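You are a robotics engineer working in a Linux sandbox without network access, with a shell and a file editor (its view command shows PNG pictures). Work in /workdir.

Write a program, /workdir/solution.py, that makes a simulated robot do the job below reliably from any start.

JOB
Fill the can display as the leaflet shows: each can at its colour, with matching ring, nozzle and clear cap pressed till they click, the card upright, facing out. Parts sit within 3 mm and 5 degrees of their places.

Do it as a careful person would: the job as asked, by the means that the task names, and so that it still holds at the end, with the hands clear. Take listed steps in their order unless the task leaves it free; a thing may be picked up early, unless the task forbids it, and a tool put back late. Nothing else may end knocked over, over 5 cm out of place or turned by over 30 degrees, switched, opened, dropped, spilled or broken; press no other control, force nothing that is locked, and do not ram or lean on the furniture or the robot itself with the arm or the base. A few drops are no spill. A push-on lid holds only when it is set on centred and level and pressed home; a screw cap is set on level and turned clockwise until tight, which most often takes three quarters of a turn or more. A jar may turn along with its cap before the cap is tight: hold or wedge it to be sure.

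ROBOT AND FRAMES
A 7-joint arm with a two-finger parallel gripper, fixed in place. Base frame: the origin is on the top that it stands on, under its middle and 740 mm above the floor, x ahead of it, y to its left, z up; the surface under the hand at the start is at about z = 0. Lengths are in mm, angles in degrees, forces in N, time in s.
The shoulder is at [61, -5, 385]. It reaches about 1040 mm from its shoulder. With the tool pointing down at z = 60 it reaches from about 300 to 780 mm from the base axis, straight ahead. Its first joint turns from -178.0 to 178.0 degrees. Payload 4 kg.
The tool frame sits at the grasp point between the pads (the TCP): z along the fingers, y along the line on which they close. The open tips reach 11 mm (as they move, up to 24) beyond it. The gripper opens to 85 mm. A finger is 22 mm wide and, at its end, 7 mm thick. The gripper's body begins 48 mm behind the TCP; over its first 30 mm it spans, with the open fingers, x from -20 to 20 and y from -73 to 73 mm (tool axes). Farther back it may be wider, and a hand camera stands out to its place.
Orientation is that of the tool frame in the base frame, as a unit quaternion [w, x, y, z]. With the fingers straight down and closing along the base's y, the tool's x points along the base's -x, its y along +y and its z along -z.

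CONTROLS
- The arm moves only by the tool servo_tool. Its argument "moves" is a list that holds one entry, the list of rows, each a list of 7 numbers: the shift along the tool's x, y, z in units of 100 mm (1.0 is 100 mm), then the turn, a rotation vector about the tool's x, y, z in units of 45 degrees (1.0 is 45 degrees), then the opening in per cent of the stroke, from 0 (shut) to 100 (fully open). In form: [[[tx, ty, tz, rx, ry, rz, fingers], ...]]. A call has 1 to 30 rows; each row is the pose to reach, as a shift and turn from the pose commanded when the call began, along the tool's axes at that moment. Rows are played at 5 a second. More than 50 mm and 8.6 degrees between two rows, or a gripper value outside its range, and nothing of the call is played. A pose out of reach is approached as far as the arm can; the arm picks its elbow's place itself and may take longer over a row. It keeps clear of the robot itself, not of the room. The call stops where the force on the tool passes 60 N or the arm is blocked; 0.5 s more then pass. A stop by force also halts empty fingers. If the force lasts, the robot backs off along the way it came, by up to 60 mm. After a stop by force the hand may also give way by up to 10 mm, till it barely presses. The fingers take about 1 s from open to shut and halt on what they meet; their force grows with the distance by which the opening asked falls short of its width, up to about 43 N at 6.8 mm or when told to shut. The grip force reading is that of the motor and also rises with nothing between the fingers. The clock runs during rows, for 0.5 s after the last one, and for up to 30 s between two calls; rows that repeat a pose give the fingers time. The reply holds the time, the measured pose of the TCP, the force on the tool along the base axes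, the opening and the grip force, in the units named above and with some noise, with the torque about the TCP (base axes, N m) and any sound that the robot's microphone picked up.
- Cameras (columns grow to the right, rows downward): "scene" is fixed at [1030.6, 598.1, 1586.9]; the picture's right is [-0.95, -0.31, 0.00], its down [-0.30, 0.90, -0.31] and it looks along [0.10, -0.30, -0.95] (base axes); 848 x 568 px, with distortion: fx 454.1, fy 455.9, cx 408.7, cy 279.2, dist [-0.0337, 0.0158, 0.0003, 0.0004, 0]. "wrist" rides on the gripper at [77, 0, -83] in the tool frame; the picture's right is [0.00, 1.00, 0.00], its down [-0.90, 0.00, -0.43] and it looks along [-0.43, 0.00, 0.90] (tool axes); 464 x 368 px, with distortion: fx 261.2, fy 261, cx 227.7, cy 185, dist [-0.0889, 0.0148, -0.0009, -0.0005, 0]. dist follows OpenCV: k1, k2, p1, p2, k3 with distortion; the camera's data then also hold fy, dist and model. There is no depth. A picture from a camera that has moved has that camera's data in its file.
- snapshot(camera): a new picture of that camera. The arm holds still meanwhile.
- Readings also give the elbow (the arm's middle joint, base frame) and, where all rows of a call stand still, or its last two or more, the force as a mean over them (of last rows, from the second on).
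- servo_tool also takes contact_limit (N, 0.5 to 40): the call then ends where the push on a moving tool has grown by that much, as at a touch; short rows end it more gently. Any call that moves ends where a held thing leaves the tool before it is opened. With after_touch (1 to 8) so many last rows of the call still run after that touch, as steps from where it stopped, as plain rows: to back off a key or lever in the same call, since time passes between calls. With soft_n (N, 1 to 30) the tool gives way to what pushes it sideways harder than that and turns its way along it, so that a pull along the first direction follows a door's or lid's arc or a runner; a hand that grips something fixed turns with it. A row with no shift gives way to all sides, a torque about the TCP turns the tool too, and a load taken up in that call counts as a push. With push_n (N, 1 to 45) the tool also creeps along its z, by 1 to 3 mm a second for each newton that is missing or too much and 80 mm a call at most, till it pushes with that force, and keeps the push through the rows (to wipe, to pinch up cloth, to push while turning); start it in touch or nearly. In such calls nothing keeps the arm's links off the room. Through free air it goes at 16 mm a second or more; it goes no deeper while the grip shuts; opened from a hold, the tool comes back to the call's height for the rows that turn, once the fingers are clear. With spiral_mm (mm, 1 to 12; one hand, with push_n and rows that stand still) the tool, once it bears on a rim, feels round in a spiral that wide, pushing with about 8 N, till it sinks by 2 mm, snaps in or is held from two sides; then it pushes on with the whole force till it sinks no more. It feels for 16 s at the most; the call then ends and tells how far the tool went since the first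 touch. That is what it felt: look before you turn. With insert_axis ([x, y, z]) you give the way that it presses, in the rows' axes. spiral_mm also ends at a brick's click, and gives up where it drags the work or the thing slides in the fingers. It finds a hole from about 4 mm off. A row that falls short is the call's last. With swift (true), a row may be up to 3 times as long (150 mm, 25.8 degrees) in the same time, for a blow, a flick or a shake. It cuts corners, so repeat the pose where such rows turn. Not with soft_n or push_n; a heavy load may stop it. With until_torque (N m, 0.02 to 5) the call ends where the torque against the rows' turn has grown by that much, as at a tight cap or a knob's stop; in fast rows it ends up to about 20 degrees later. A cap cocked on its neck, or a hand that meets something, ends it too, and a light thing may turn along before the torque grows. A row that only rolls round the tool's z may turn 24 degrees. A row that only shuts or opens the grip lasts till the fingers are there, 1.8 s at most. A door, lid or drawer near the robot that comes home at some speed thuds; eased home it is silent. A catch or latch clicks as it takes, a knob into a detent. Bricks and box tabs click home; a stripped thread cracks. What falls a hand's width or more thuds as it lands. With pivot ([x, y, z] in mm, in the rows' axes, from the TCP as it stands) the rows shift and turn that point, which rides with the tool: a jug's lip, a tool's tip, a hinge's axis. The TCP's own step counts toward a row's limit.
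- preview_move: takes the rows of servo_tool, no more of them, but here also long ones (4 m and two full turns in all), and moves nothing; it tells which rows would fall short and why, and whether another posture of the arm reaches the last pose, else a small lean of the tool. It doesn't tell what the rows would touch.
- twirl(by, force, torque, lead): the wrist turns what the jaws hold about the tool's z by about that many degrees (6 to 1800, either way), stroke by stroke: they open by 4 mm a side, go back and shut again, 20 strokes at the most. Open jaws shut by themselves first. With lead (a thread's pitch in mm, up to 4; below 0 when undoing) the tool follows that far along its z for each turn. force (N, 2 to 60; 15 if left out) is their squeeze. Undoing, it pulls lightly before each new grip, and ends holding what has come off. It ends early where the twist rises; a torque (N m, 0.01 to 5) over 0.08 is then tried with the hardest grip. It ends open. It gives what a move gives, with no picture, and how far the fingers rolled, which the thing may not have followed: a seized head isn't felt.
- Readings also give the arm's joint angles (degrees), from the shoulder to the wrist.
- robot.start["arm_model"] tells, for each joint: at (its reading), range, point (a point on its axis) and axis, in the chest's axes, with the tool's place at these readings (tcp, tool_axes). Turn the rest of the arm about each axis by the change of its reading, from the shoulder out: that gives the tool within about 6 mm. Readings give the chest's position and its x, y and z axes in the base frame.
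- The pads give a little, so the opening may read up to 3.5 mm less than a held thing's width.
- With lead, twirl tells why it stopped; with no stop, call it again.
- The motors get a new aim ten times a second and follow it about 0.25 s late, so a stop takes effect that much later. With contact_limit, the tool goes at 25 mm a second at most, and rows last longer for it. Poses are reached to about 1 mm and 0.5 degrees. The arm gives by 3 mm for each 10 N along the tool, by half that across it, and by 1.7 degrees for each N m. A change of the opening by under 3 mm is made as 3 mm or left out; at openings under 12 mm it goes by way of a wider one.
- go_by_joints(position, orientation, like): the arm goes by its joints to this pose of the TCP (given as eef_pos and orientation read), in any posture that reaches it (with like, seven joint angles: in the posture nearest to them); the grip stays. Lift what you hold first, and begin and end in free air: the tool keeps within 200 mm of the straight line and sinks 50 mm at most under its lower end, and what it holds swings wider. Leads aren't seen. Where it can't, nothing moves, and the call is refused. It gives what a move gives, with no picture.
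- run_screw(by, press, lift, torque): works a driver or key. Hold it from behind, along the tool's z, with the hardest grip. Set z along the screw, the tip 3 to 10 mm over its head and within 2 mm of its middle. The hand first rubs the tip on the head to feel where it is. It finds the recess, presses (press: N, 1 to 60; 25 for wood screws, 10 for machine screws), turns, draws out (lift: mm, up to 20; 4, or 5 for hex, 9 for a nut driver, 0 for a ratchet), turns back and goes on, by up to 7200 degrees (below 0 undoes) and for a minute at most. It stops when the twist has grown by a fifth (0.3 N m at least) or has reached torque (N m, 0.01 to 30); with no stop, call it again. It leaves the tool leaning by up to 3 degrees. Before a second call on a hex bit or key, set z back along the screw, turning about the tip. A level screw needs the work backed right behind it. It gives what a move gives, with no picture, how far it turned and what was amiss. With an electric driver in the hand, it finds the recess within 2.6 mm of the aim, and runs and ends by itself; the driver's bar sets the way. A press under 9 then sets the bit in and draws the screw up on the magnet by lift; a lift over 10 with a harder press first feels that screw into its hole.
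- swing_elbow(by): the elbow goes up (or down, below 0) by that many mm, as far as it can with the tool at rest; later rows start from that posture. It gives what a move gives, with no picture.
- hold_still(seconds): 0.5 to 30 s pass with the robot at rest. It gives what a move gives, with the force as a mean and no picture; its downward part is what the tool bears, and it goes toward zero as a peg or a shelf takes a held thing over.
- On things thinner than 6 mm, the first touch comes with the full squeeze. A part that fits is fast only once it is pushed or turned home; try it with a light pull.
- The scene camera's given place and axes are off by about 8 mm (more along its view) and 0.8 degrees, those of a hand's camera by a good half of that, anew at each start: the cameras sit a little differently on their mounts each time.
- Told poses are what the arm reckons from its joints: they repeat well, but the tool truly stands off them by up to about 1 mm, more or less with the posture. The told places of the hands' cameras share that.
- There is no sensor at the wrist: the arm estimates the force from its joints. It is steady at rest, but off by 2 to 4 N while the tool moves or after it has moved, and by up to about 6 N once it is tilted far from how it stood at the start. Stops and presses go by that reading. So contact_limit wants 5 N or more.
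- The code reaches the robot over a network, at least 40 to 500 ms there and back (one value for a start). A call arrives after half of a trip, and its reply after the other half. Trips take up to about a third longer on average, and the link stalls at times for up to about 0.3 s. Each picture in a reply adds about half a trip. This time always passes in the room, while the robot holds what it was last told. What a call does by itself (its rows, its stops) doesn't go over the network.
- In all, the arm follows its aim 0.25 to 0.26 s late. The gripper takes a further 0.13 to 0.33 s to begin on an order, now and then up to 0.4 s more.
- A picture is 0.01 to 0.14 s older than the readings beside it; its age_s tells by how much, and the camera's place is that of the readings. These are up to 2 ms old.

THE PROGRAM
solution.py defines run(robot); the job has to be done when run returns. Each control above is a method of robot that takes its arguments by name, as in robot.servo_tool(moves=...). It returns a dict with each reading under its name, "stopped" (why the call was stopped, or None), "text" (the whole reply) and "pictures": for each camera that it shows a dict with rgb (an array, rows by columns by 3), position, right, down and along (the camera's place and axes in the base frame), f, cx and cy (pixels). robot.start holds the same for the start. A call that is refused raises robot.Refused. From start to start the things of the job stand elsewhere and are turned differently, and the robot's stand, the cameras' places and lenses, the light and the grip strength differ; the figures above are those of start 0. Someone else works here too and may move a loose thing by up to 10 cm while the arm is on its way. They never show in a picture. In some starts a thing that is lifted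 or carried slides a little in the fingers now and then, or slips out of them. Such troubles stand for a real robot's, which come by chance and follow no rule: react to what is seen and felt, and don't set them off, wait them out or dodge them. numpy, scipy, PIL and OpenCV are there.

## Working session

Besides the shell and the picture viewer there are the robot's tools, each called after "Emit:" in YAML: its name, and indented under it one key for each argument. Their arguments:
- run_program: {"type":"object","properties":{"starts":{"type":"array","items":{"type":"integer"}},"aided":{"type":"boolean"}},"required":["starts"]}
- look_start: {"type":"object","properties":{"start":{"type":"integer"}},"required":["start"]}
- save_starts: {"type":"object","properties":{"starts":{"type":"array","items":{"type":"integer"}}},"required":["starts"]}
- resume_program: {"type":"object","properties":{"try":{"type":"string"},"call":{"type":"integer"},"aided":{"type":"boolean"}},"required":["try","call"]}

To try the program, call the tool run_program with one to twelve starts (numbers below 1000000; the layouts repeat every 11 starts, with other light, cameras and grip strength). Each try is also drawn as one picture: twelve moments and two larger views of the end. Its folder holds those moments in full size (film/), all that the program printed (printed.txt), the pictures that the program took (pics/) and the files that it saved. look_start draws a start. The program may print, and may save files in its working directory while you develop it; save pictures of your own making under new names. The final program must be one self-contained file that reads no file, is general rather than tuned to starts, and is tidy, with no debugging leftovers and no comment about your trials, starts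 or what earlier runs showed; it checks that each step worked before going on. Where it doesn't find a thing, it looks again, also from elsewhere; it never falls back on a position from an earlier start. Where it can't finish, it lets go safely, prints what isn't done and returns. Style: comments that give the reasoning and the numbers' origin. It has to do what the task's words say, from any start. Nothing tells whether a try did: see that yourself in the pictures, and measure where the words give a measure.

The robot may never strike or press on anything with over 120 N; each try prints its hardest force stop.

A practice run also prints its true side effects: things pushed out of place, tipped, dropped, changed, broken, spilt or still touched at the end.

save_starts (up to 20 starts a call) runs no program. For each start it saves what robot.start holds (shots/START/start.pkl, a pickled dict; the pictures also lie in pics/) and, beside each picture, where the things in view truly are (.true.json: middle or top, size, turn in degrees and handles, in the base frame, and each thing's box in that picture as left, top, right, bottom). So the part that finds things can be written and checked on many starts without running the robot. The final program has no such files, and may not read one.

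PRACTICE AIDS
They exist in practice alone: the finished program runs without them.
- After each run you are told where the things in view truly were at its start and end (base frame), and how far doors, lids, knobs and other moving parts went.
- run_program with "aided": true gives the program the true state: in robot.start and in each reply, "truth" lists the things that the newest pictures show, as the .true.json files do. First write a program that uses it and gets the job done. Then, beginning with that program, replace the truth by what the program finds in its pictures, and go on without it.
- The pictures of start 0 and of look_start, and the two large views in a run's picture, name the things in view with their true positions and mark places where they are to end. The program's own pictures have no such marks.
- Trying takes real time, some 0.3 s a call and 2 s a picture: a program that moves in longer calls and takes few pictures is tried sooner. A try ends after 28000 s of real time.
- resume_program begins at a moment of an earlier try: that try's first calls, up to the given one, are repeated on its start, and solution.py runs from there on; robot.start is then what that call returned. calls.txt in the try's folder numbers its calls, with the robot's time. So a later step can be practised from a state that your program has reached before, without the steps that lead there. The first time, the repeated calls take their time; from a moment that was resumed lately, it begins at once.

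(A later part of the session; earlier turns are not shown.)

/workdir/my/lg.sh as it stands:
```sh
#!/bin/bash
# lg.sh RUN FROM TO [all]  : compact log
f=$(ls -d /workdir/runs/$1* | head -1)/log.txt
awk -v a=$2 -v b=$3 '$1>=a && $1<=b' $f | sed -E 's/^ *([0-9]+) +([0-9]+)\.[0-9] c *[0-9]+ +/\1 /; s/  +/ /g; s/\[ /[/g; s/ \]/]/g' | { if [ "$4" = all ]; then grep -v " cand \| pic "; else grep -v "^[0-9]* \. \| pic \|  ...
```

```bash
cd /workdir/my; for s in 5 1; do n=$(grep -m1 "PART blue" ../runs/016_start$s/log.txt | awk '{print $1}'); W=150 ./lg.sh 016_start$s $n $((n+22)); grep " cand blue" ../runs/016_start$s/log.txt | head -6 | cut -c1-120; done; n=$(grep -m1 "PART red" ../runs/016_start7/log.txt | awk '{print $1}');  W=170 ./lg.sh 016_start7 $n 116 all | grep -v "servo" | cut -c1-170
```

```text
64 display True holder [622.1 50.5 15.] t0 y-8 ERR [0.1 -0.5 0.] tilt 0/0 dyaw0.1 pres 1.00 0.84 ['green can [660.3 63.2 70.5] t0 y-8 ERR [-0.7 0.2 -0
64 #### PART blue can blue
64 > pick blue can
65 > inspect blue can
69 find ['blue can None']
69 > search blue can
77 find ['blue can [789.5 -102.5 70.5] t0 y-2 ERR [-0.5 0.5 -0.5] tilt 0/0']
81 find ['blue can None']
81 > search blue can
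  31   71.9 c  10      cand blue can [ 790. -103.   71.] t2 s1753 p0.79 v3.8
  31   71.9 c  16      cand blue ring [448. 151.  15.] t1 s1476 p0.96 v4.0
  36  101.8 c  33      cand blue can [ 790. -104.   71.] t2 s1753 p0.79 v3.8
  36  101.8 c  39      cand blue ring [448. 151.  15.] t1 s1477 p0.96 v4.0
  77  202.0 c  52        cand blue can [ 790. -103.   71.] t1 s1468 p0.73 v3.0
  89  232.2 c  53        cand blue can [ 790. -103.   71.] t0 s1482 p0.76 v3.0
74 display True holder [682.5 89.5 15.] t0 y124 ERR [0.5 -0.5 0.] tilt 0/0 dyaw-0.3 pres 1.00 0.45 ['green can [647.6 109.5 70.5] t0 y124 ERR [0.6 0.5
74 #### PART blue can blue
74 > pick blue can
75 > inspect blue can
80 find ['blue can None']
80 > search blue can
88 find ['blue can [786.8 -94.3 70.5] t0 y-3 ERR [-0.2 -0.3 -0.5] tilt 0/0']
92 find ['blue can None']
92 > search blue can
  35   91.5 c  12      cand blue can [787. -94.  71.] t0 s2959 p0.68 v4.0
  35   91.5 c  12      cand blue can [ 810. -658.   25.] t113 s222 p0.31 v2.0
  35   91.5 c  18      cand blue ring [455. 197.  15.] t1 s1258 p0.95 v3.9
  38  121.6 c  34      cand blue can [787. -94.  71.] t0 s3100 p0.68 v4.0
  38  121.6 c  34      cand blue can [ 799. -642.   30.] t60 s228 p0.34 v1.8
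  38  121.6 c  41      cand blue ring [455. 197.  15.] t1 s1258 p0.95 v3.9
61 display True holder [384.3 344.1 15.] t0 y71 ERR [0.3 0.1 -0.] tilt 0/0 dyaw0.2 pres 1.00 0.71 ['green can [378.9 384. 70.5] t0 y71 ERR [0.9 -0. -0.5] tilt 0/0']
61 #### PART red can red
61 > pick red can
62 > inspect red can
63 . go_by [318.9 -110.7 269.5] F [1.8 2.3 0.5] op 84.8 g 0.0 q [-13 20 1 114 10 64 23] 
64 . go_by [318.9 -110.9 149.1] F [1.2 0.4 1.3] op 84.8 g 0.0 q [-13 36 0 121 14 42 16] 
66 . go_by [308.7 -16.1 225.3] F [1.1 -0.9 0.6] op 84.8 g 0.0 q [25 25 -1 127 30 54 26] 
67 . go_by [309.6 -16.6 175.1] F [1.7 -0.6 0.1] op 84.8 g 0.0 q [26 33 1 129 34 45 20] 
68 = red can [280.6 -120.3 22.5] t90 y-0 ERR [-0.4 -1.3 0.5] tilt 90/90 pres [0.82, 0.8]
68 take c14.5 [285.7 -145.2 41.5] lean18 head-90 q [-33. 43. 0. 123. -1. 32. 122.]
70 . go_by [624.6 143.9 622.4] F [1.3 0.4 -1.] op 60.8 g 0.1 q [26 5 -1 85 33 45 20] 
71 . go_by [285.4 -144.8 91.4] F [0.3 0.1 0.6] op 60.8 g 0.1 q [-34 43 -2 123 2 32 120] 
72 place red can [280.6 -121. 22.5] t90 y1 ERR [-0.4 -2. 0.5] tilt 90/90 pres 0.78 1.00
75 place red can [280.4 -121.1 22.5] t90 y1 ERR [-0.6 -2.1 0.5] tilt 90/90 pres 0.59 1.00
77 took [83. -0. 35.1] pitch -100.2
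78 > deliver red can True
78 bring False [-154.2 592.3 42.3] lean10 head-162 q [115. 62. 0. 61. 12. 59. -104.]
79 . go_by [435.6 90.4 266.8] F [1. 0. -1.6] op 44.8 g 33.2 q [14 21 -2 108 5 52 47] 
80 . go_by [287.4 413.4 390.6] F [1.1 0.1 -0.5] op 44.8 g 32.8 q [66 13 0 97 8 56 -27] 
81 REFUSED go_by_joints it found no way there; nothing moved
83 REFUSED go_by_joints it found no way there; nothing moved
85 REFUSED go_by_joints it found no way there; nothing moved
87 gripfit [0. 0.] p0 s1381 | [1.8 -0.] p0 s1448 | [1.8 0.1] p-0 s1451 | [4.3 0.1] p-2 s1469
87 grip [83. 0. 35.1] pitch -100.2 red can [-129.5 600.2 89.7] t90 y147 ERR [-0.5 0.2 0.7] tilt 90/90
87 > set_down red can
91 > pick red can
92 > inspect red can
93 REFUSED go_by_joints it found no way there; nothing moved
95 REFUSED go_by_joints it found no way there; nothing moved
98 . go_by [-153.5 591.2 342.4] F [0.4 0.7 -0.5] op 85.2 g 0.2 q [112 46 -1 49 6 82 -68] 
99 REFUSED go_by_joints it found no way there; nothing moved
101 = red can [-129.9 601.5 22.5] t90 y107 ERR [0.1 0.5 -0.5] tilt 90/90 pres [0.83, 0.73]
101 take c3.2 [-152.5 594.4 29.8] lean40 head-163 q [127. 74. 0. 48. 39. 76. -125.]
103 REFUSED go_by_joints it found no way there; nothing moved
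104 !! TROUBLE the arm did not get through (None)
104 > pick red can
105 > inspect red can
106 REFUSED go_by_joints it found no way there; nothing moved
107 !! TROUBLE the arm did not get through (None)
107 > pick red can
108 > inspect red can
109 REFUSED go_by_joints it found no way there; nothing moved
110 !! TROUBLE the arm did not get through (None)
110 > pick red can
111 > inspect red can
112 REFUSED go_by_joints it found no way there; nothing moved
113 !! TROUBLE the arm did not get through (None)
113 > pick red can
114 > inspect red can
115 REFUSED go_by_joints it found no way there; nothing moved
116 !! TROUBLE the arm did not get through (None)
116 Traceback (most recent call last):
116 END
```

```bash
cd /workdir/my; wc -l src/*.py; cat src/a_*.py src/b_*.py
```

```text
   82 src/a_geometry.py
  245 src/b_things.py
   90 src/c_armmodel.py
  206 src/d_vision.py
  332 src/e_scene.py
  217 src/f_arm.py
  206 src/g_plan.py
  371 src/h_job.py
  103 src/z_debug.py
   26 src/z_exp1.py
 1878 total
"""Fill the can display: cans, rings, nozzles, caps and last the card, in the leaflet's order.

Everything is found with the wrist camera, by laying the outlines of known shapes over its
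pictures. Lengths are in mm, angles in degrees, forces in N; poses are 4x4 matrices in the base
frame, and most functions take whole stacks of them at once.
"""
import copy
import itertools

import cv2
import numpy as np
from numpy.linalg import inv, norm
from scipy.spatial.transform import Rotation

X, Y, Z = np.eye(3)
HEADINGS = np.arange(0, 360, 15)
RANDOM = np.random.default_rng(0)


class Trouble(Exception):
    """A step did not work out; the message says which."""


# ---------------------------------------------------------------------------------- geometry

def pose(place=(0, 0, 0), axes=np.eye(3)):
    place, axes = np.asarray(place, float), np.asarray(axes, float)
    T = np.zeros(np.broadcast_shapes(place.shape[:-1], axes.shape[:-2]) + (4, 4))
    T[..., :3, :3], T[..., :3, 3], T[..., 3, 3] = axes, place, 1
    return T


def spin(vector):
    """The rotation matrix of a rotation vector."""
    vector = np.asarray(vector, float)
    axes = Rotation.from_rotvec(vector.reshape(-1, 3), degrees=True).as_matrix()
    return axes.reshape(vector.shape[:-1] + (3, 3))


def about(axis, angle):
    return spin(np.multiply.outer(angle, axis))


def turn_between(A, B):
    """The rotation vector from pose A to pose B, in A's axes."""
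    return Rotation.from_matrix(A[:3, :3].T @ B[:3, :3]).as_rotvec(degrees=True)


def downward(heading, lean=0):
    """Tool axes with the fingers down and the camera looking towards the heading. The lean
    swings the fingers that way too, about the line on which they close."""
    return about(Z, heading) @ about(-Y, lean) @ np.diag([-1., 1, -1])


def apply(T, points):
    return points @ np.swapaxes(T[..., :3, :3], -1, -2) + T[..., None, :3, 3]


def shifted(T, by):
    return pose(T[..., :3, 3] + by, T[..., :3, :3])


def angle_from_up(direction):
    return np.degrees(np.arccos(np.clip(direction[..., 2], -1, 1)))


def grid(*values):
    """All combinations of the given values, as one flat array for each of them."""
    return [a.ravel() for a in np.meshgrid(*values, indexing='ij')]


def climb(score, spread, x, rounds, tries):
    """Maximise a score of stacked vectors by the cross-entropy method: try a random cloud round x,
    move to its best sixth and take that sixth's shape for the next cloud."""
    shape = np.diag(spread)
    for _ in range(rounds):
        steps = RANDOM.standard_normal((tries, len(x))) @ shape
        steps[0] = 0
        best = steps[np.argsort(-score(x + steps))[:tries // 6]]
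        x = x + best.mean(0)
        shape = np.linalg.qr(np.vstack([best * .85 / len(best) ** .5, shape * .4]), mode='r')
    return x


# ------------------------------------------------------------------------------------ things
# All sizes were measured in close pictures, to about 0.3 mm. An outline is a list of
# (points, cue): a line that runs anticlockwise round a region as the eye sees it, and the cue
# (see View.edges) by which that region stands out. Eyes are given in the thing's own frame.

COLOURS = ('red', 'yellow', 'green', 'blue')
POCKET_X = dict(zip(COLOURS, (-108, -36, 36, 108)))


def rectangle(x, y, length, width, z, steps):
    corners = np.array([[-1, -1], [1, -1], [1, 1], [-1, 1], [-1, -1]]) * [length, width] / 2
    sides = [np.linspace(*corners[i:i + 2], steps[i % 2], endpoint=False) for i in range(4)]
    line = np.vstack(sides + [corners[:1]]) + [x, y]
    return np.c_[line, np.full(len(line), z)]


def cylindrical(radius, angle, z):
    return np.stack(np.broadcast_arrays(radius * np.cos(angle), radius * np.sin(angle), z), -1)


def arc(eyes, radius, z, half=180, steps=16):
    """That part of a circle round the axis which lies within half degrees of the eye's side."""
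    angles = np.radians(half * np.linspace(-1, 1, steps + 1))
    return cylindrical(radius, np.arctan2(eyes[:, 1:2], eyes[:, :1]) + angles, z)


def sleeve(eyes, r0, z0, r1, z1, ends=True):
    """The outline of a cone's wall from z0 to z1, with or without its end faces."""
    height = eyes[:, 2:]
    off_axis = np.hypot(eyes[:, :1], eyes[:, 1:2]) + 1e-9
    half = np.arccos(np.clip((r0 + (r1 - r0) * (height - z0) / (z1 - z0)) / off_axis, -1, 1))
    # An end face that is in view is bounded by its far arc, a hidden one by its near arc.
    low = 2 * half - 2 * np.pi * (ends & (height < z0))
    high = 2 * np.pi * (ends & (height > z1)) - 2 * half
    along, up = np.arange(12) / 12, np.arange(3) / 3
    angle = np.hstack([low * along - half, half + 0 * up, high * along + half, 0 * up - half, -half])
    level = np.r_[0 * along, up, 1 + 0 * along, 1 - up, 0]
    return cylindrical(r0 + (r1 - r0) * level, np.arctan2(eyes[:, 1:2], eyes[:, :1]) + angle,
                       z0 + (z1 - z0) * level)


class Thing:
    """A rigid box or cylinder. Its frame T lies in the middle of its underside, z up through it."""
    round = seated = False
    evident = .4        # the least Scene.presence that counts: real things give 0.6 to 1, bare places 0.2

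    def __init__(self, name, T=None, size=None, colour=None):
        self.name, self.T, self.colour = name, T, colour
        self.size = np.array(size or self.size, float)
        self.width, self.height = self.size[1:]

    @property
    def centre(self):
        return self.T[:3, 3] + self.T[:3, 2] * self.height / 2

    @property
    def top(self):
        return apply(self.T, self.skin())[:, 2].max()

    def marks(self, eyes):
        """Those lines of its outline that tell it from other things."""
        return [(line, cue) for line, cue in self.outline(eyes) if cue in TINTS]

    def shows_from(self, eye):
        return norm(eye - self.centre) < 400

    def skin(self):
        """Points whose hull is the thing."""
        if self.round:
            angle, z = grid(np.radians(np.arange(0, 360, 22.5)), [0, self.height])
            return cylindrical(self.width / 2, angle, z)
        return np.stack(grid(np.linspace(-.5, .5, 7), np.linspace(-.5, .5, 3), [0, 1]), -1) * self.size

    def beyond(self, x, y, z):
        """How far points in its own frame lie outside each of its pairs of faces."""
        ends = abs(z - self.height / 2) - self.height / 2
        if self.round:
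            return np.hypot(x, y) - self.width / 2, ends
        return abs(x) - self.size[0] / 2, abs(y) - self.width / 2, ends

    def distance(self, points, T=None):
        local = apply(inv(self.T if T is None else T), points)
        beyond = np.array(self.beyond(*np.moveaxis(local, -1, 0)))
        return norm(np.maximum(beyond, 0), axis=0) + np.minimum(beyond.max(0), 0)


class Holder(Thing):
    size = (300, 105, 30)

    def outline(self, eyes):
        patches = [(rectangle(x, -21, 48, 18, 30.3, (4, 2)), colour) for colour, x in POCKET_X.items()]
        return patches + [(rectangle(0, 0, 300, 105, 30, (16, 6)), 'any')]


class Leaflet(Thing):
    """An A3 sheet that leans back by 30 degrees over a foot plate; T lies under its lower edge."""
    size = (422, 195, 268)
    SHEET = pose([0, 0, 7], about(X, 59.5))

    def outline(self, eyes):
        return [(apply(self.SHEET, rectangle(0, 150.5, 421, 301, 0, (10, 7))), 'paper')]

    def skin(self):
        x, y = grid(np.linspace(-213, 213, 15), np.linspace(0, 1, 11))
        return np.vstack([apply(self.SHEET, np.c_[x, 304 * y, 0 * y]), np.c_[x, self.width * y, 0 * y]])

    def beyond(self, x, y, z):
        return abs(x) - 211, y - self.width, z - self.height, (z - 7) * .508 - y * .862


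class Part(Thing):
    """A thing to be fitted.

    seat: its place in the holder's frame.   entry: the height over that seat where it meets its mate.
    engaged: resting no higher over the seat than this, it is in.   snaps: it needs a push.
    holds: heights for the grip, best first.   wall: the heights between which pads can bear on it.
    bearing: how much of that makes a firm grip.
    """
    round = snaps = True
    gripped = False

    def __init__(self, kind, colour=None):
        super().__init__(f'{colour} {kind}' if colour else kind, colour=colour)
        self.pocket, self.last_seen = colour, None
        self.missed_at, self.shunned = [], []       # where it was looked for in vain; hand poses that failed
        self.pivot = 41 if kind == 'can' else self.height / 2       # the middle of what shows best

    @property
    def seat(self):
        return pose([POCKET_X[self.pocket], 18, self.seat_z])

    @property
    def toppled(self):
        """Such a part is stood up first: that shows which way up it is, and allows a firm grip."""
        return bool(self.snaps and self.T[2, 2] < .7)

    def balls(self):
        """The part as balls (x, y, z, radius), for carrying it past other things."""
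        radius = self.width / 2 if self.round else 8
        x, z = grid([0] if self.round else np.linspace(-48, 48, 5),
                    np.linspace(radius * .7, self.height - radius * .7, 4))
        return np.c_[x, 0 * x, z, np.full(len(x), radius * 1.15)]


class Can(Part):
    size = (45, 45, 125)
    seat_z, entry, engaged, snaps = 8, 22, 10, False
    holds, wall, bearing = (84, 60, 35), (2, 100), 28

    def outline(self, eyes):
        lowest = self.entry if self.seated else 3
        shoulder = sleeve(eyes, 22.5, 79, 22.5, 101)[:, 12:]
        return [(sleeve(eyes, 22.5, lowest, 22.5, 79, ends=False), self.colour),    # the label
                (arc(eyes, 22.5, 96.5, 60, 6), 'bright'),                           # over its black band
                (shoulder, 'any'), (shoulder[:, 3:-3], 'white'),
                (arc(eyes, 10.7, 117.8, steps=12), 'any')]                          # the valve cup

    def shows_from(self, eye):
        # From straight above, the shoulder hides the label.
        return super().shows_from(eye) and norm(apply(inv(self.T), eye[None])[0, :2]) > 65

    def paint(self, eyes):
        return np.hstack([arc(eyes, 22.5, z, 50, 4) for z in (28, 40, 52, 64, 74)])

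    def skin(self):
        body = super().skin()
        return np.vstack([body * [1, 1, 104 / 125], body * [.5, .5, 1]])

    def beyond(self, x, y, z):
        # The last face cuts the corner off between the shoulder and the valve.
        return (*super().beyond(x, y, z), (np.hypot(x, y) - 22.5) * .8 + (z - 104) * .6)


class Ring(Part):
    size = (39, 39, 12)
    seat_z, entry, engaged = 112.5, 21, 7
    holds, wall, bearing = (6,), (0, 11), 9

    def outline(self, eyes):
        above = eyes[:, 2:] > 6
        # Of the bore's far end, an arc shows through its near end: the shorter, the more slanting the view.
        slant = np.hypot(eyes[:, :1], eyes[:, 1:2]) / (abs(eyes[:, 2:] - 6) + 1e-9)
        half = np.degrees(np.arccos(np.minimum(slant * 12 / 23, 1))) * np.where(above, -.8, .8)
        return [(sleeve(eyes, 19.2, 0, 18.3, 11.2), self.colour),
                (arc(eyes, 11.5, 12. * above), 'any'),
                (arc(-eyes, 12.4, 12. * ~above, half, 4), self.colour),
                (arc(eyes, 19.2 - above, 11.4 * above, 60, 6), 'any')]

    def paint(self, eyes):
        return arc(eyes, 15, 12. * (eyes[:, 2:] > 6))


class Nozzle(Part):
    size = (14.8, 14.8, 16)
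    seat_z, entry, engaged = 126, 7.5, 12
    holds, wall, bearing = (9,), (0, 15.5), 12

    def outline(self, eyes):
        # In the shadow of the shut hand it does not look white.
        body = sleeve(eyes, 7.4, 0, 7.4, 15.3)
        return [(body, 'any' if self.gripped else 'white'), (body, 'any'),
                (arc(eyes, 6.7, 16. * (eyes[:, 2:] > 8), 80, 6), 'any')]

    def marks(self, eyes):
        # Of a standing one only the top is sure to catch the light.
        return [(arc(eyes, 6.7, 16), 'white')] if self.T[2, 2] > .7 else super().marks(eyes)

    def shading(self):
        """Places on it, their normals and how bright they should be: the more so the more they face
        up, but for the hollow underside."""
        angle, z = grid(np.radians(HEADINGS), [4, 12])
        points = np.vstack([cylindrical(7.4, angle, z), cylindrical(3.7, angle, 16 * (z > 8))])
        own = np.vstack([cylindrical(1, angle, 0), cylindrical(0, angle, np.sign(z - 8))])
        normals = own @ self.T[:3, :3].T
        return apply(self.T, points), normals, (.65 + .35 * normals[:, 2]) * np.where(own[:, 2] < 0, .4, 1)


class Cap(Part):
    size = (46.4, 46.4, 39)
    seat_z, entry, engaged = 108.5, 34, 8
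    holds, wall, bearing = (28, 20), (0, 37), 22

    def outline(self, eyes):
        return [(sleeve(eyes, 23.1, 0, 23.1, 37.5), 'clear'),
                (arc(eyes, 21.8, 39. * (eyes[:, 2:] > 20), 70, 6), 'any')]


class Card(Part):
    """Its printed, purple face looks along its -y; the back and the edges are white."""
    size = (110, 4, 65)
    round = False
    evident = .65       # any bright border passes for one side of its white upper edge, and gives 0.5
    seat_z, entry, engaged, snaps = 18, 12, 5, False
    holds, wall, bearing = (59,), (0, 65), 12

    @property
    def seat(self):
        return pose([0, -40, self.seat_z])

    def outline(self, eyes):
        face = rectangle(0, 32.5, 110, 65, 2, (6, 4))[:, [0, 2, 1]]
        side = np.sign(eyes[:, None, 1:2]) * [1, 1, 0] + Z
        return [(rectangle(0, 0, 110, 4.4, 65, (8, 1)), 'white'), (face * side, 'any')]
```

```bash
cd /workdir/my; cat src/c_*.py src/d_*.py
```

```text
# ------------------------------------------------------------------------- the arm as a model
# Links and ranges are those of robot.start['arm_model'], set out for the arm standing straight up.

SHOULDER = np.array([60, 0, 384.8])
UPPER_ARM, FOREARM, WRIST_TO_TCP = 420.8, 314.4, 309.5
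JOINT_AXES = (Z, Y, -Z, Y, -Z, Y, -Z)
# The second joint stays forward, since the robot's mast stands behind the shoulder.
JOINT_LOW = np.array([-170, -8, -170, 8, -168, -112, -168])
JOINT_HIGH = np.array([170, 122, 170, 141, 168, 112, 168])
CAMERA = pose([77, 0, -83.7], about(-Y, 25.5) @ about(Z, 90))
# The plate that carries the arm, with the round foot under it, and the arm's first link.
ROBOT = [Thing('stand', pose([30, 45, 0]), (240, 350, 100)), Thing('column', pose([60, 0, 0]), (96, 96, 440))]


def forward(joints):
    """The tool's pose, and the places of the elbow and the wrist."""
    axes, chain = np.eye(3), []
    for i, axis in enumerate(JOINT_AXES):
        axes = axes @ about(axis, joints[..., i])
        chain.append(axes[..., 2])
    elbow = SHOULDER + UPPER_ARM * chain[1]
    wrist = elbow + FOREARM * chain[3]
    return pose(wrist + WRIST_TO_TCP * chain[5], axes @ about(Z, 180)), elbow, wrist


def postures(T):
    """The two sets of joint angles (the wrist bent either way) that reach a pose with the elbow
    straight up, or NaN. They stand along the last axis but one."""
    x, y, z = np.moveaxis(T[..., :3, 3] - WRIST_TO_TCP * T[..., :3, 2] - SHOULDER, -1, 0)
    cosine = (x * x + y * y + z * z - UPPER_ARM ** 2 - FOREARM ** 2) / (2 * UPPER_ARM * FOREARM)
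    bend = np.arccos(np.clip(cosine, -1, 1))
    pitch = np.arctan2(np.hypot(x, y), z) - np.arctan2(np.sin(bend), UPPER_ARM / FOREARM + np.cos(bend))
    swing, pitch, bend = np.degrees([np.arctan2(y, x), pitch, bend])
    rest = about(-Y, pitch + bend) @ about(-Z, swing) @ T[..., :3, :3] @ about(Z, 180)
    twist = -np.degrees(np.arctan2(rest[..., 1, 2], rest[..., 0, 2]))
    roll = -np.degrees(np.arctan2(rest[..., 2, 1], -rest[..., 2, 0]))
    one = np.stack([swing, pitch, 0 * x, bend, twist, angle_from_up(rest[..., 2]), roll], -1)
    both = np.stack([one, one * [1, 1, 1, 1, 1, -1, 1] + [0, 0, 0, 0, 180, 0, 180]], -2)
    both = (both + 180) % 360 - 180
    both[((both < JOINT_LOW) | (both > JOINT_HIGH)).any(-1)] = np.nan
    return both


def strain(joints):
    """A cost for postures near a joint's end or a singularity, where straight moves and the force
    estimate go wrong. About 1 is worth avoiding; unreachable is infinite."""
    to_end = np.minimum(joints - JOINT_LOW, JOINT_HIGH - joints)
    cost = (np.maximum(1 - to_end / [20, 12, 20, 16, 40, 15, 40], 0) ** 2).sum(-1) * 2
    cost += np.maximum(1 - abs(joints[..., 5]) / 20, 0) + abs(joints[..., [4, 6]]).sum(-1) / 600
    return np.nan_to_num(cost, nan=np.inf, posinf=np.inf)


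def easiest(T):
    """The least strained posture for each pose, and its strain."""
    both = postures(T)
    cost = strain(both)
    return np.take_along_axis(both, cost.argmin(-1)[..., None, None], -2)[..., 0, :], cost.min(-1)


def knuckle(opening):
    """The y and z of a finger's inner joint: it rides on a 57.5 mm link from (13.2, -77.5) and lies
    7.5 mm outside the pad. The fingertip is 44.5 mm further along z."""
    y = opening / 2 + 7.5
    return y, (57.5 ** 2 - (y - 13.2) ** 2) ** .5 - 77.5


def fingertip(opening):
    return knuckle(opening)[1] + 44.5


def hand_balls(opening, pads=True):
    """The hand as balls (x, y, z, radius) in the tool frame."""
    y, z = knuckle(opening)
    swing = np.arctan2(z + 77.5, y - 13.2) - np.radians(55)
    elbow = np.array([30.6, -83.5]) + 31.7 * np.array([np.cos(swing), np.sin(swing)])
    joint = np.array([y + 18, z - 6.5])
    finger = [(x, *p, 8) for p in np.linspace(joint, elbow, 5) for x in (-5.5, 5.5)]
    finger += [(x, *p, 6) for p in np.linspace([y, z], [13.2, -77.5], 3)[:2] for x in (-13.5, 0, 13.5)]
    finger += [(x, y + 8, z + 2, 8) for x in (-5.5, 5.5)]
    if pads:
        finger += [(x, y - 7.5 + r, z + dz, r) for r, dz in ((3.5, 41), (4, 33), (5.5, 24), (6.5, 14))
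                   for x in (r - 11, 0, 11 - r)]
    finger = np.array(finger)
    body = [(0, -22, -72, 22), (0, 22, -72, 22), (0, 0, -72, 24), (0, -48, -85, 16), (0, 48, -85, 16),
            (0, 0, -100, 40), (0, 0, -130, 42), (0, 0, -165, 47), (0, 0, -210, 47), (0, 0, -260, 50),
            (-38, 0, -102, 26), (82, 0, -101, 22), (58, 0, -115, 20),        # plug and camera
            (56, -26, -153, 28), (56, 26, -153, 28)]                         # the arm's own camera bar
    return np.vstack([finger, finger * [1, -1, 1, 1], body])


# ------------------------------------------------------------------------------------ vision

# Weights on red, green and blue by which each tint rises into a thing, scaled so that a good edge
# gives about 0.5. A clear cap only makes what lies behind it a little bluer.
TINTS = {'red': (1, -.7, -.3), 'yellow': (.6, .6, -1.2), 'green': (-.9, 1.5, -.6),
         'blue': (-.6, -.4, 1), 'clear': (0, -4, 4), 'white': (0, -1.5, 1.5), 'paper': (1.5, -1.5, 0)}
BLURS = np.array([.8, 1.4, 2.5, 4.5])


def sample(image, pixels):
    flat = np.clip(pixels, -9, 999).astype(np.float32).reshape(-1, pixels.shape[-2], 2)
    values = cv2.remap(image, flat, None, cv2.INTER_LINEAR, borderMode=cv2.BORDER_REPLICATE)
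    return values.reshape(pixels.shape[:-1] + image.shape[2:])


class Camera:
    """What is learnt about the wrist camera: its true pose in its told one, and how the table's
    green comes out in it, as log(red / green) and log(blue / green)."""

    def __init__(self):
        self.offset = np.eye(4)
        self.table_tint = np.array([-.06, -.13])


class View:
    """One picture of the wrist camera."""

    def __init__(self, camera, picture, opening):
        self.camera, self.opening, self.rgb = camera, opening, picture['rgb']
        axes = Rotation.from_matrix(np.array([picture[k] for k in ('right', 'down', 'along')]).T)
        self.told = pose(picture['position'], axes.as_matrix())
        self.tool = self.told @ inv(CAMERA)
        self.focal = np.array([picture['f'], picture.get('fy', picture['f'])])
        self.middle = np.array([picture['cx'], picture['cy']])
        self.distortion = picture.get('dist', (0,) * 5)
        self.level = float(np.median(self.rgb[:len(self.rgb) * 5 // 8])) + 1
        self.blurred, self.held = {}, []

    @property
    def T(self):
        return self.told @ self.camera.offset

    def project(self, points):
        """Pixels of points that are given in the camera's frame."""
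        depth = np.maximum(points[..., 2], 1)
        x, y = points[..., 0] / depth, points[..., 1] / depth
        k1, k2, p1, p2, k3 = self.distortion
        r2 = np.minimum(x * x + y * y, 3)
        k = 1 + r2 * (k1 + r2 * (k2 + r2 * k3)) + 2 * (p1 * y + p2 * x)
        return np.stack([x * k + p2 * r2, y * k + p1 * r2], -1) * self.focal + self.middle

    def pixels(self, points):
        return self.project(apply(inv(self.T), points))

    def shows(self, place, within):
        return norm(place - self.T[:3, 3]) < within and bool(sample(self.unhidden(), self.pixels(place[None]))[0])

    def between_pads(self, thing):
        """The camera looks in between the pads, so they hide nothing that lies there."""
        return abs((inv(self.tool) @ [*thing.centre, 1])[1]) + thing.width / 2 < self.opening / 2 + 4

    def soft(self, blur):
        """The picture blurred, and scaled so that the median of its part above the fingers is 1."""
        if blur not in self.blurred:
            self.blurred[blur] = cv2.GaussianBlur(np.float32(self.rgb / self.level), (0, 0), blur)
        return self.blurred[blur]

    def blur_for(self, thing, mm):
        pixels = mm * self.focal[0] / norm(thing.centre - self.T[:3, 3])
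        return BLURS[abs(BLURS - pixels).argmin()]

    def unhidden(self, things=(), hand=True):
        """1 for the pixels that neither the hand nor any of these things covers, else 0."""
        mask = np.zeros(self.rgb.shape[:2], np.uint8)
        mask[4:-4, 4:-4] = 1
        balls = hand_balls(self.opening)
        centres = apply(inv(self.T) @ self.tool, balls[:, :3])
        for centre, pixel, radius in zip(centres, self.project(centres), balls[:, 3]):
            if hand and radius < 10 and centre[2] > 20:
                size = (radius + 1.5) * self.focal[0] / centre[2] + 2
                cv2.circle(mask, pixel.round().astype(int), int(size), 0, -1)
        for thing in things:
            points = apply(inv(self.T) @ thing.T, thing.skin())
            points = points[points[:, 2] > 10]
            if len(points) > 2:
                hull = cv2.convexHull(self.project(points).clip(-3000, 3000).round().astype(np.int32))
                cv2.fillConvexPoly(mask, hull, 0)
                cv2.polylines(mask, [hull], True, 0, 4)
        return mask

    def edges(self, cue, inner, outer, blur):
        """How strongly the cue rises from the outer to the inner pixels. Tints are compared
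        cross-wise, not as ratios: shadows then count for nothing, and yet the measure is linear in
        the mix of two colours, so that it peaks right on a blurred edge."""
        a, b = sample(self.soft(blur), inner), sample(self.soft(blur), outer)
        light_a, light_b = a.mean(-1), b.mean(-1)
        light = light_a - light_b
        tint = a * light_b[..., None] - b * light_a[..., None]
        if cue == 'bright':
            return light
        if cue == 'any':
            return np.sqrt(2 * (tint * tint).sum(-1) + light * light / 4)
        return tint @ np.float32(TINTS[cue]) + light * .4 * (cue in ('white', 'paper'))

    def trace(self, outline, poses, blur, mask, steady=False):
        """For the pieces of an outline at poses in the camera's frame: the strength of their cue, their
        lengths in pixels and whether they show. When steady, the first pose settles the last two
        for all, so that no pose gains by creeping out of cover or towards the camera."""
        eyes = -(poses[:, None, :3, 3] @ poses[:, :3, :3])[:, 0]
        for line, cue in outline(eyes):
            pixels = np.float32(self.project(apply(poses, line)))
            step, middle = np.diff(pixels, axis=1), (pixels[:, 1:] + pixels[:, :-1]) / 2
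            length = np.hypot(step[..., 0], step[..., 1]) + 1e-6
            inward = step[..., ::-1] * np.float32([blur, -blur]) / length[..., None]
            rows = slice(1 if steady else None)
            yield (self.edges(cue, middle + inward, middle - inward, blur),
                   np.minimum(length[rows], 25), sample(mask, middle[rows]))

    def match(self, *how):
        """How well the outline lies on edges. Through asinh, a miss costs its square near an edge
        whatever the contrast, and a piece that finds no edge costs a bounded amount."""
        return sum((np.arcsinh(strength / .08) * length * shows).sum(1)
                   for strength, length, shows in self.trace(*how))

    def shading_miss(self, points, normals, expected):
        """By what share of their brightest, in the mean, the places in view are lit otherwise than expected."""
        sight = self.T[:3, 3] - points[0]
        facing, light = np.maximum(normals @ sight / norm(sight) - .25, 0), self.tints(points)[2]
        misses = light / light[facing > 0].max() - expected / expected[facing > 0].max()
        return np.average(misses ** 2, weights=facing) ** .5

    def tints(self, points):
        """At these places: log(red / green) and log(blue / green) less the table's, and the light."""
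        rgb = (sample(self.soft(BLURS[0]), self.pixels(points)) * self.level + 8) / 255
        return (np.log(rgb[..., 0] / rgb[..., 1]) - self.camera.table_tint[0],
                np.log(rgb[..., 2] / rgb[..., 1]) - self.camera.table_tint[1], rgb.mean(-1))


def peak(value, middle, width):
    return np.exp(-.5 * ((value - middle) / width) ** 2)


def likeness(kind, red, blue, light):
    """How much charts of View.tints look like a kind of surface, from 0 to about 1. The middles and
    widths are those of the tints of each surface, in light and in shade."""
    def over_surroundings(chart, scale):
        # A median keeps the boards' edges, so they don't stand out as a blur would make them.
        levels = np.uint8(np.clip(chart * scale + 128, 0, 255))
        return (np.float32(levels) - cv2.medianBlur(levels, 31)) / scale

    if kind in COLOURS:
        hue = np.degrees(np.arctan2(blue - .04, red - .1))
        middle, width, grey = {'red': (-3, 25, .25), 'yellow': (-80, 18, .33), 'green': (-130, 25, .22),
                               'blue': (120, 35, .13)}[kind]
        strong = np.clip((np.hypot(blue - .04, red - .1) - grey) / .2, 0, 1)
        return strong * peak((hue - middle + 180) % 360, 180, width)
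    if kind == 'table':
        return peak(red, 0, .045) * peak(blue, 0, .06) * (light > .2) * (light < .88)
    if kind == 'wood':
        return peak(red, .27, .11) * peak(blue, -.23, .09)
    if kind == 'white':
        return np.clip(over_surroundings(np.log(light) + blue, 100) / .4, 0, 1) * peak(blue, .04, .15)
    return np.clip(over_surroundings(blue, 300) / .05, -.5, 1)


def chart_points(z, middle=(430, 50), half=(660, 930), step=3):
    """A level grid of places. By default it spans all that the arm can reach."""
    x, y = np.meshgrid(*(np.arange(m - h, m + h, step) for m, h in zip(middle, half)), indexing='ij')
    return np.stack([x, y, np.full(x.shape, float(z))], -1)


def chart(views, kind, points, hidden_by=(), confirmed=False):
    """The likeness of places to a kind of surface, as a mean over the views that show them. Only
    what really lies at the grid's height falls on the same place in all views. To be confirmed,
    it must do so without its best view, which rules out glints."""
    values, weights = np.zeros((2, len(views)) + points.shape[:2], np.float32)
    for i, view in enumerate(views):
        shows = sample(view.unhidden(hidden_by), view.pixels(points))
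        if shows.any():
            values[i] = shows * likeness(kind, *view.tints(points))
            weights[i] = shows * (500 / norm(points - view.T[:3, 3], axis=-1)) ** 2
    if confirmed:
        np.put_along_axis(weights, (values + (weights > 0)).argmax(0)[None], 0, 0)
    return (values * weights).sum(0) / (weights.sum(0) + .15)


def streaks(values, length):
    """How well a thin line of this many cells, in any direction, lies on a chart at each place."""
    x, y = np.meshgrid(*[np.arange(length) - length // 2] * 2)
    lines = [np.float32(peak(x * np.sin(a) - y * np.cos(a), 0, .8) * (np.hypot(x, y) < length / 2))
             for a in np.radians(np.arange(0, 180, 5))]
    means = np.array([cv2.filter2D(values, -1, line / line.sum()) for line in lines])
    return means.max(0) - means.mean(0)


def summits(values, points, blur, floor, count):
    """The places of the highest local maxima of a chart."""
    values = cv2.GaussianBlur(values, (0, 0), blur / (points[1, 0, 0] - points[0, 0, 0]))
    found = (values == cv2.dilate(values, np.ones((7, 7)))) & (values > floor)
    return points[found][np.argsort(-values[found])[:count]]


def on_surface(places, yaws):
    return pose(places, about(Z, yaws))
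```

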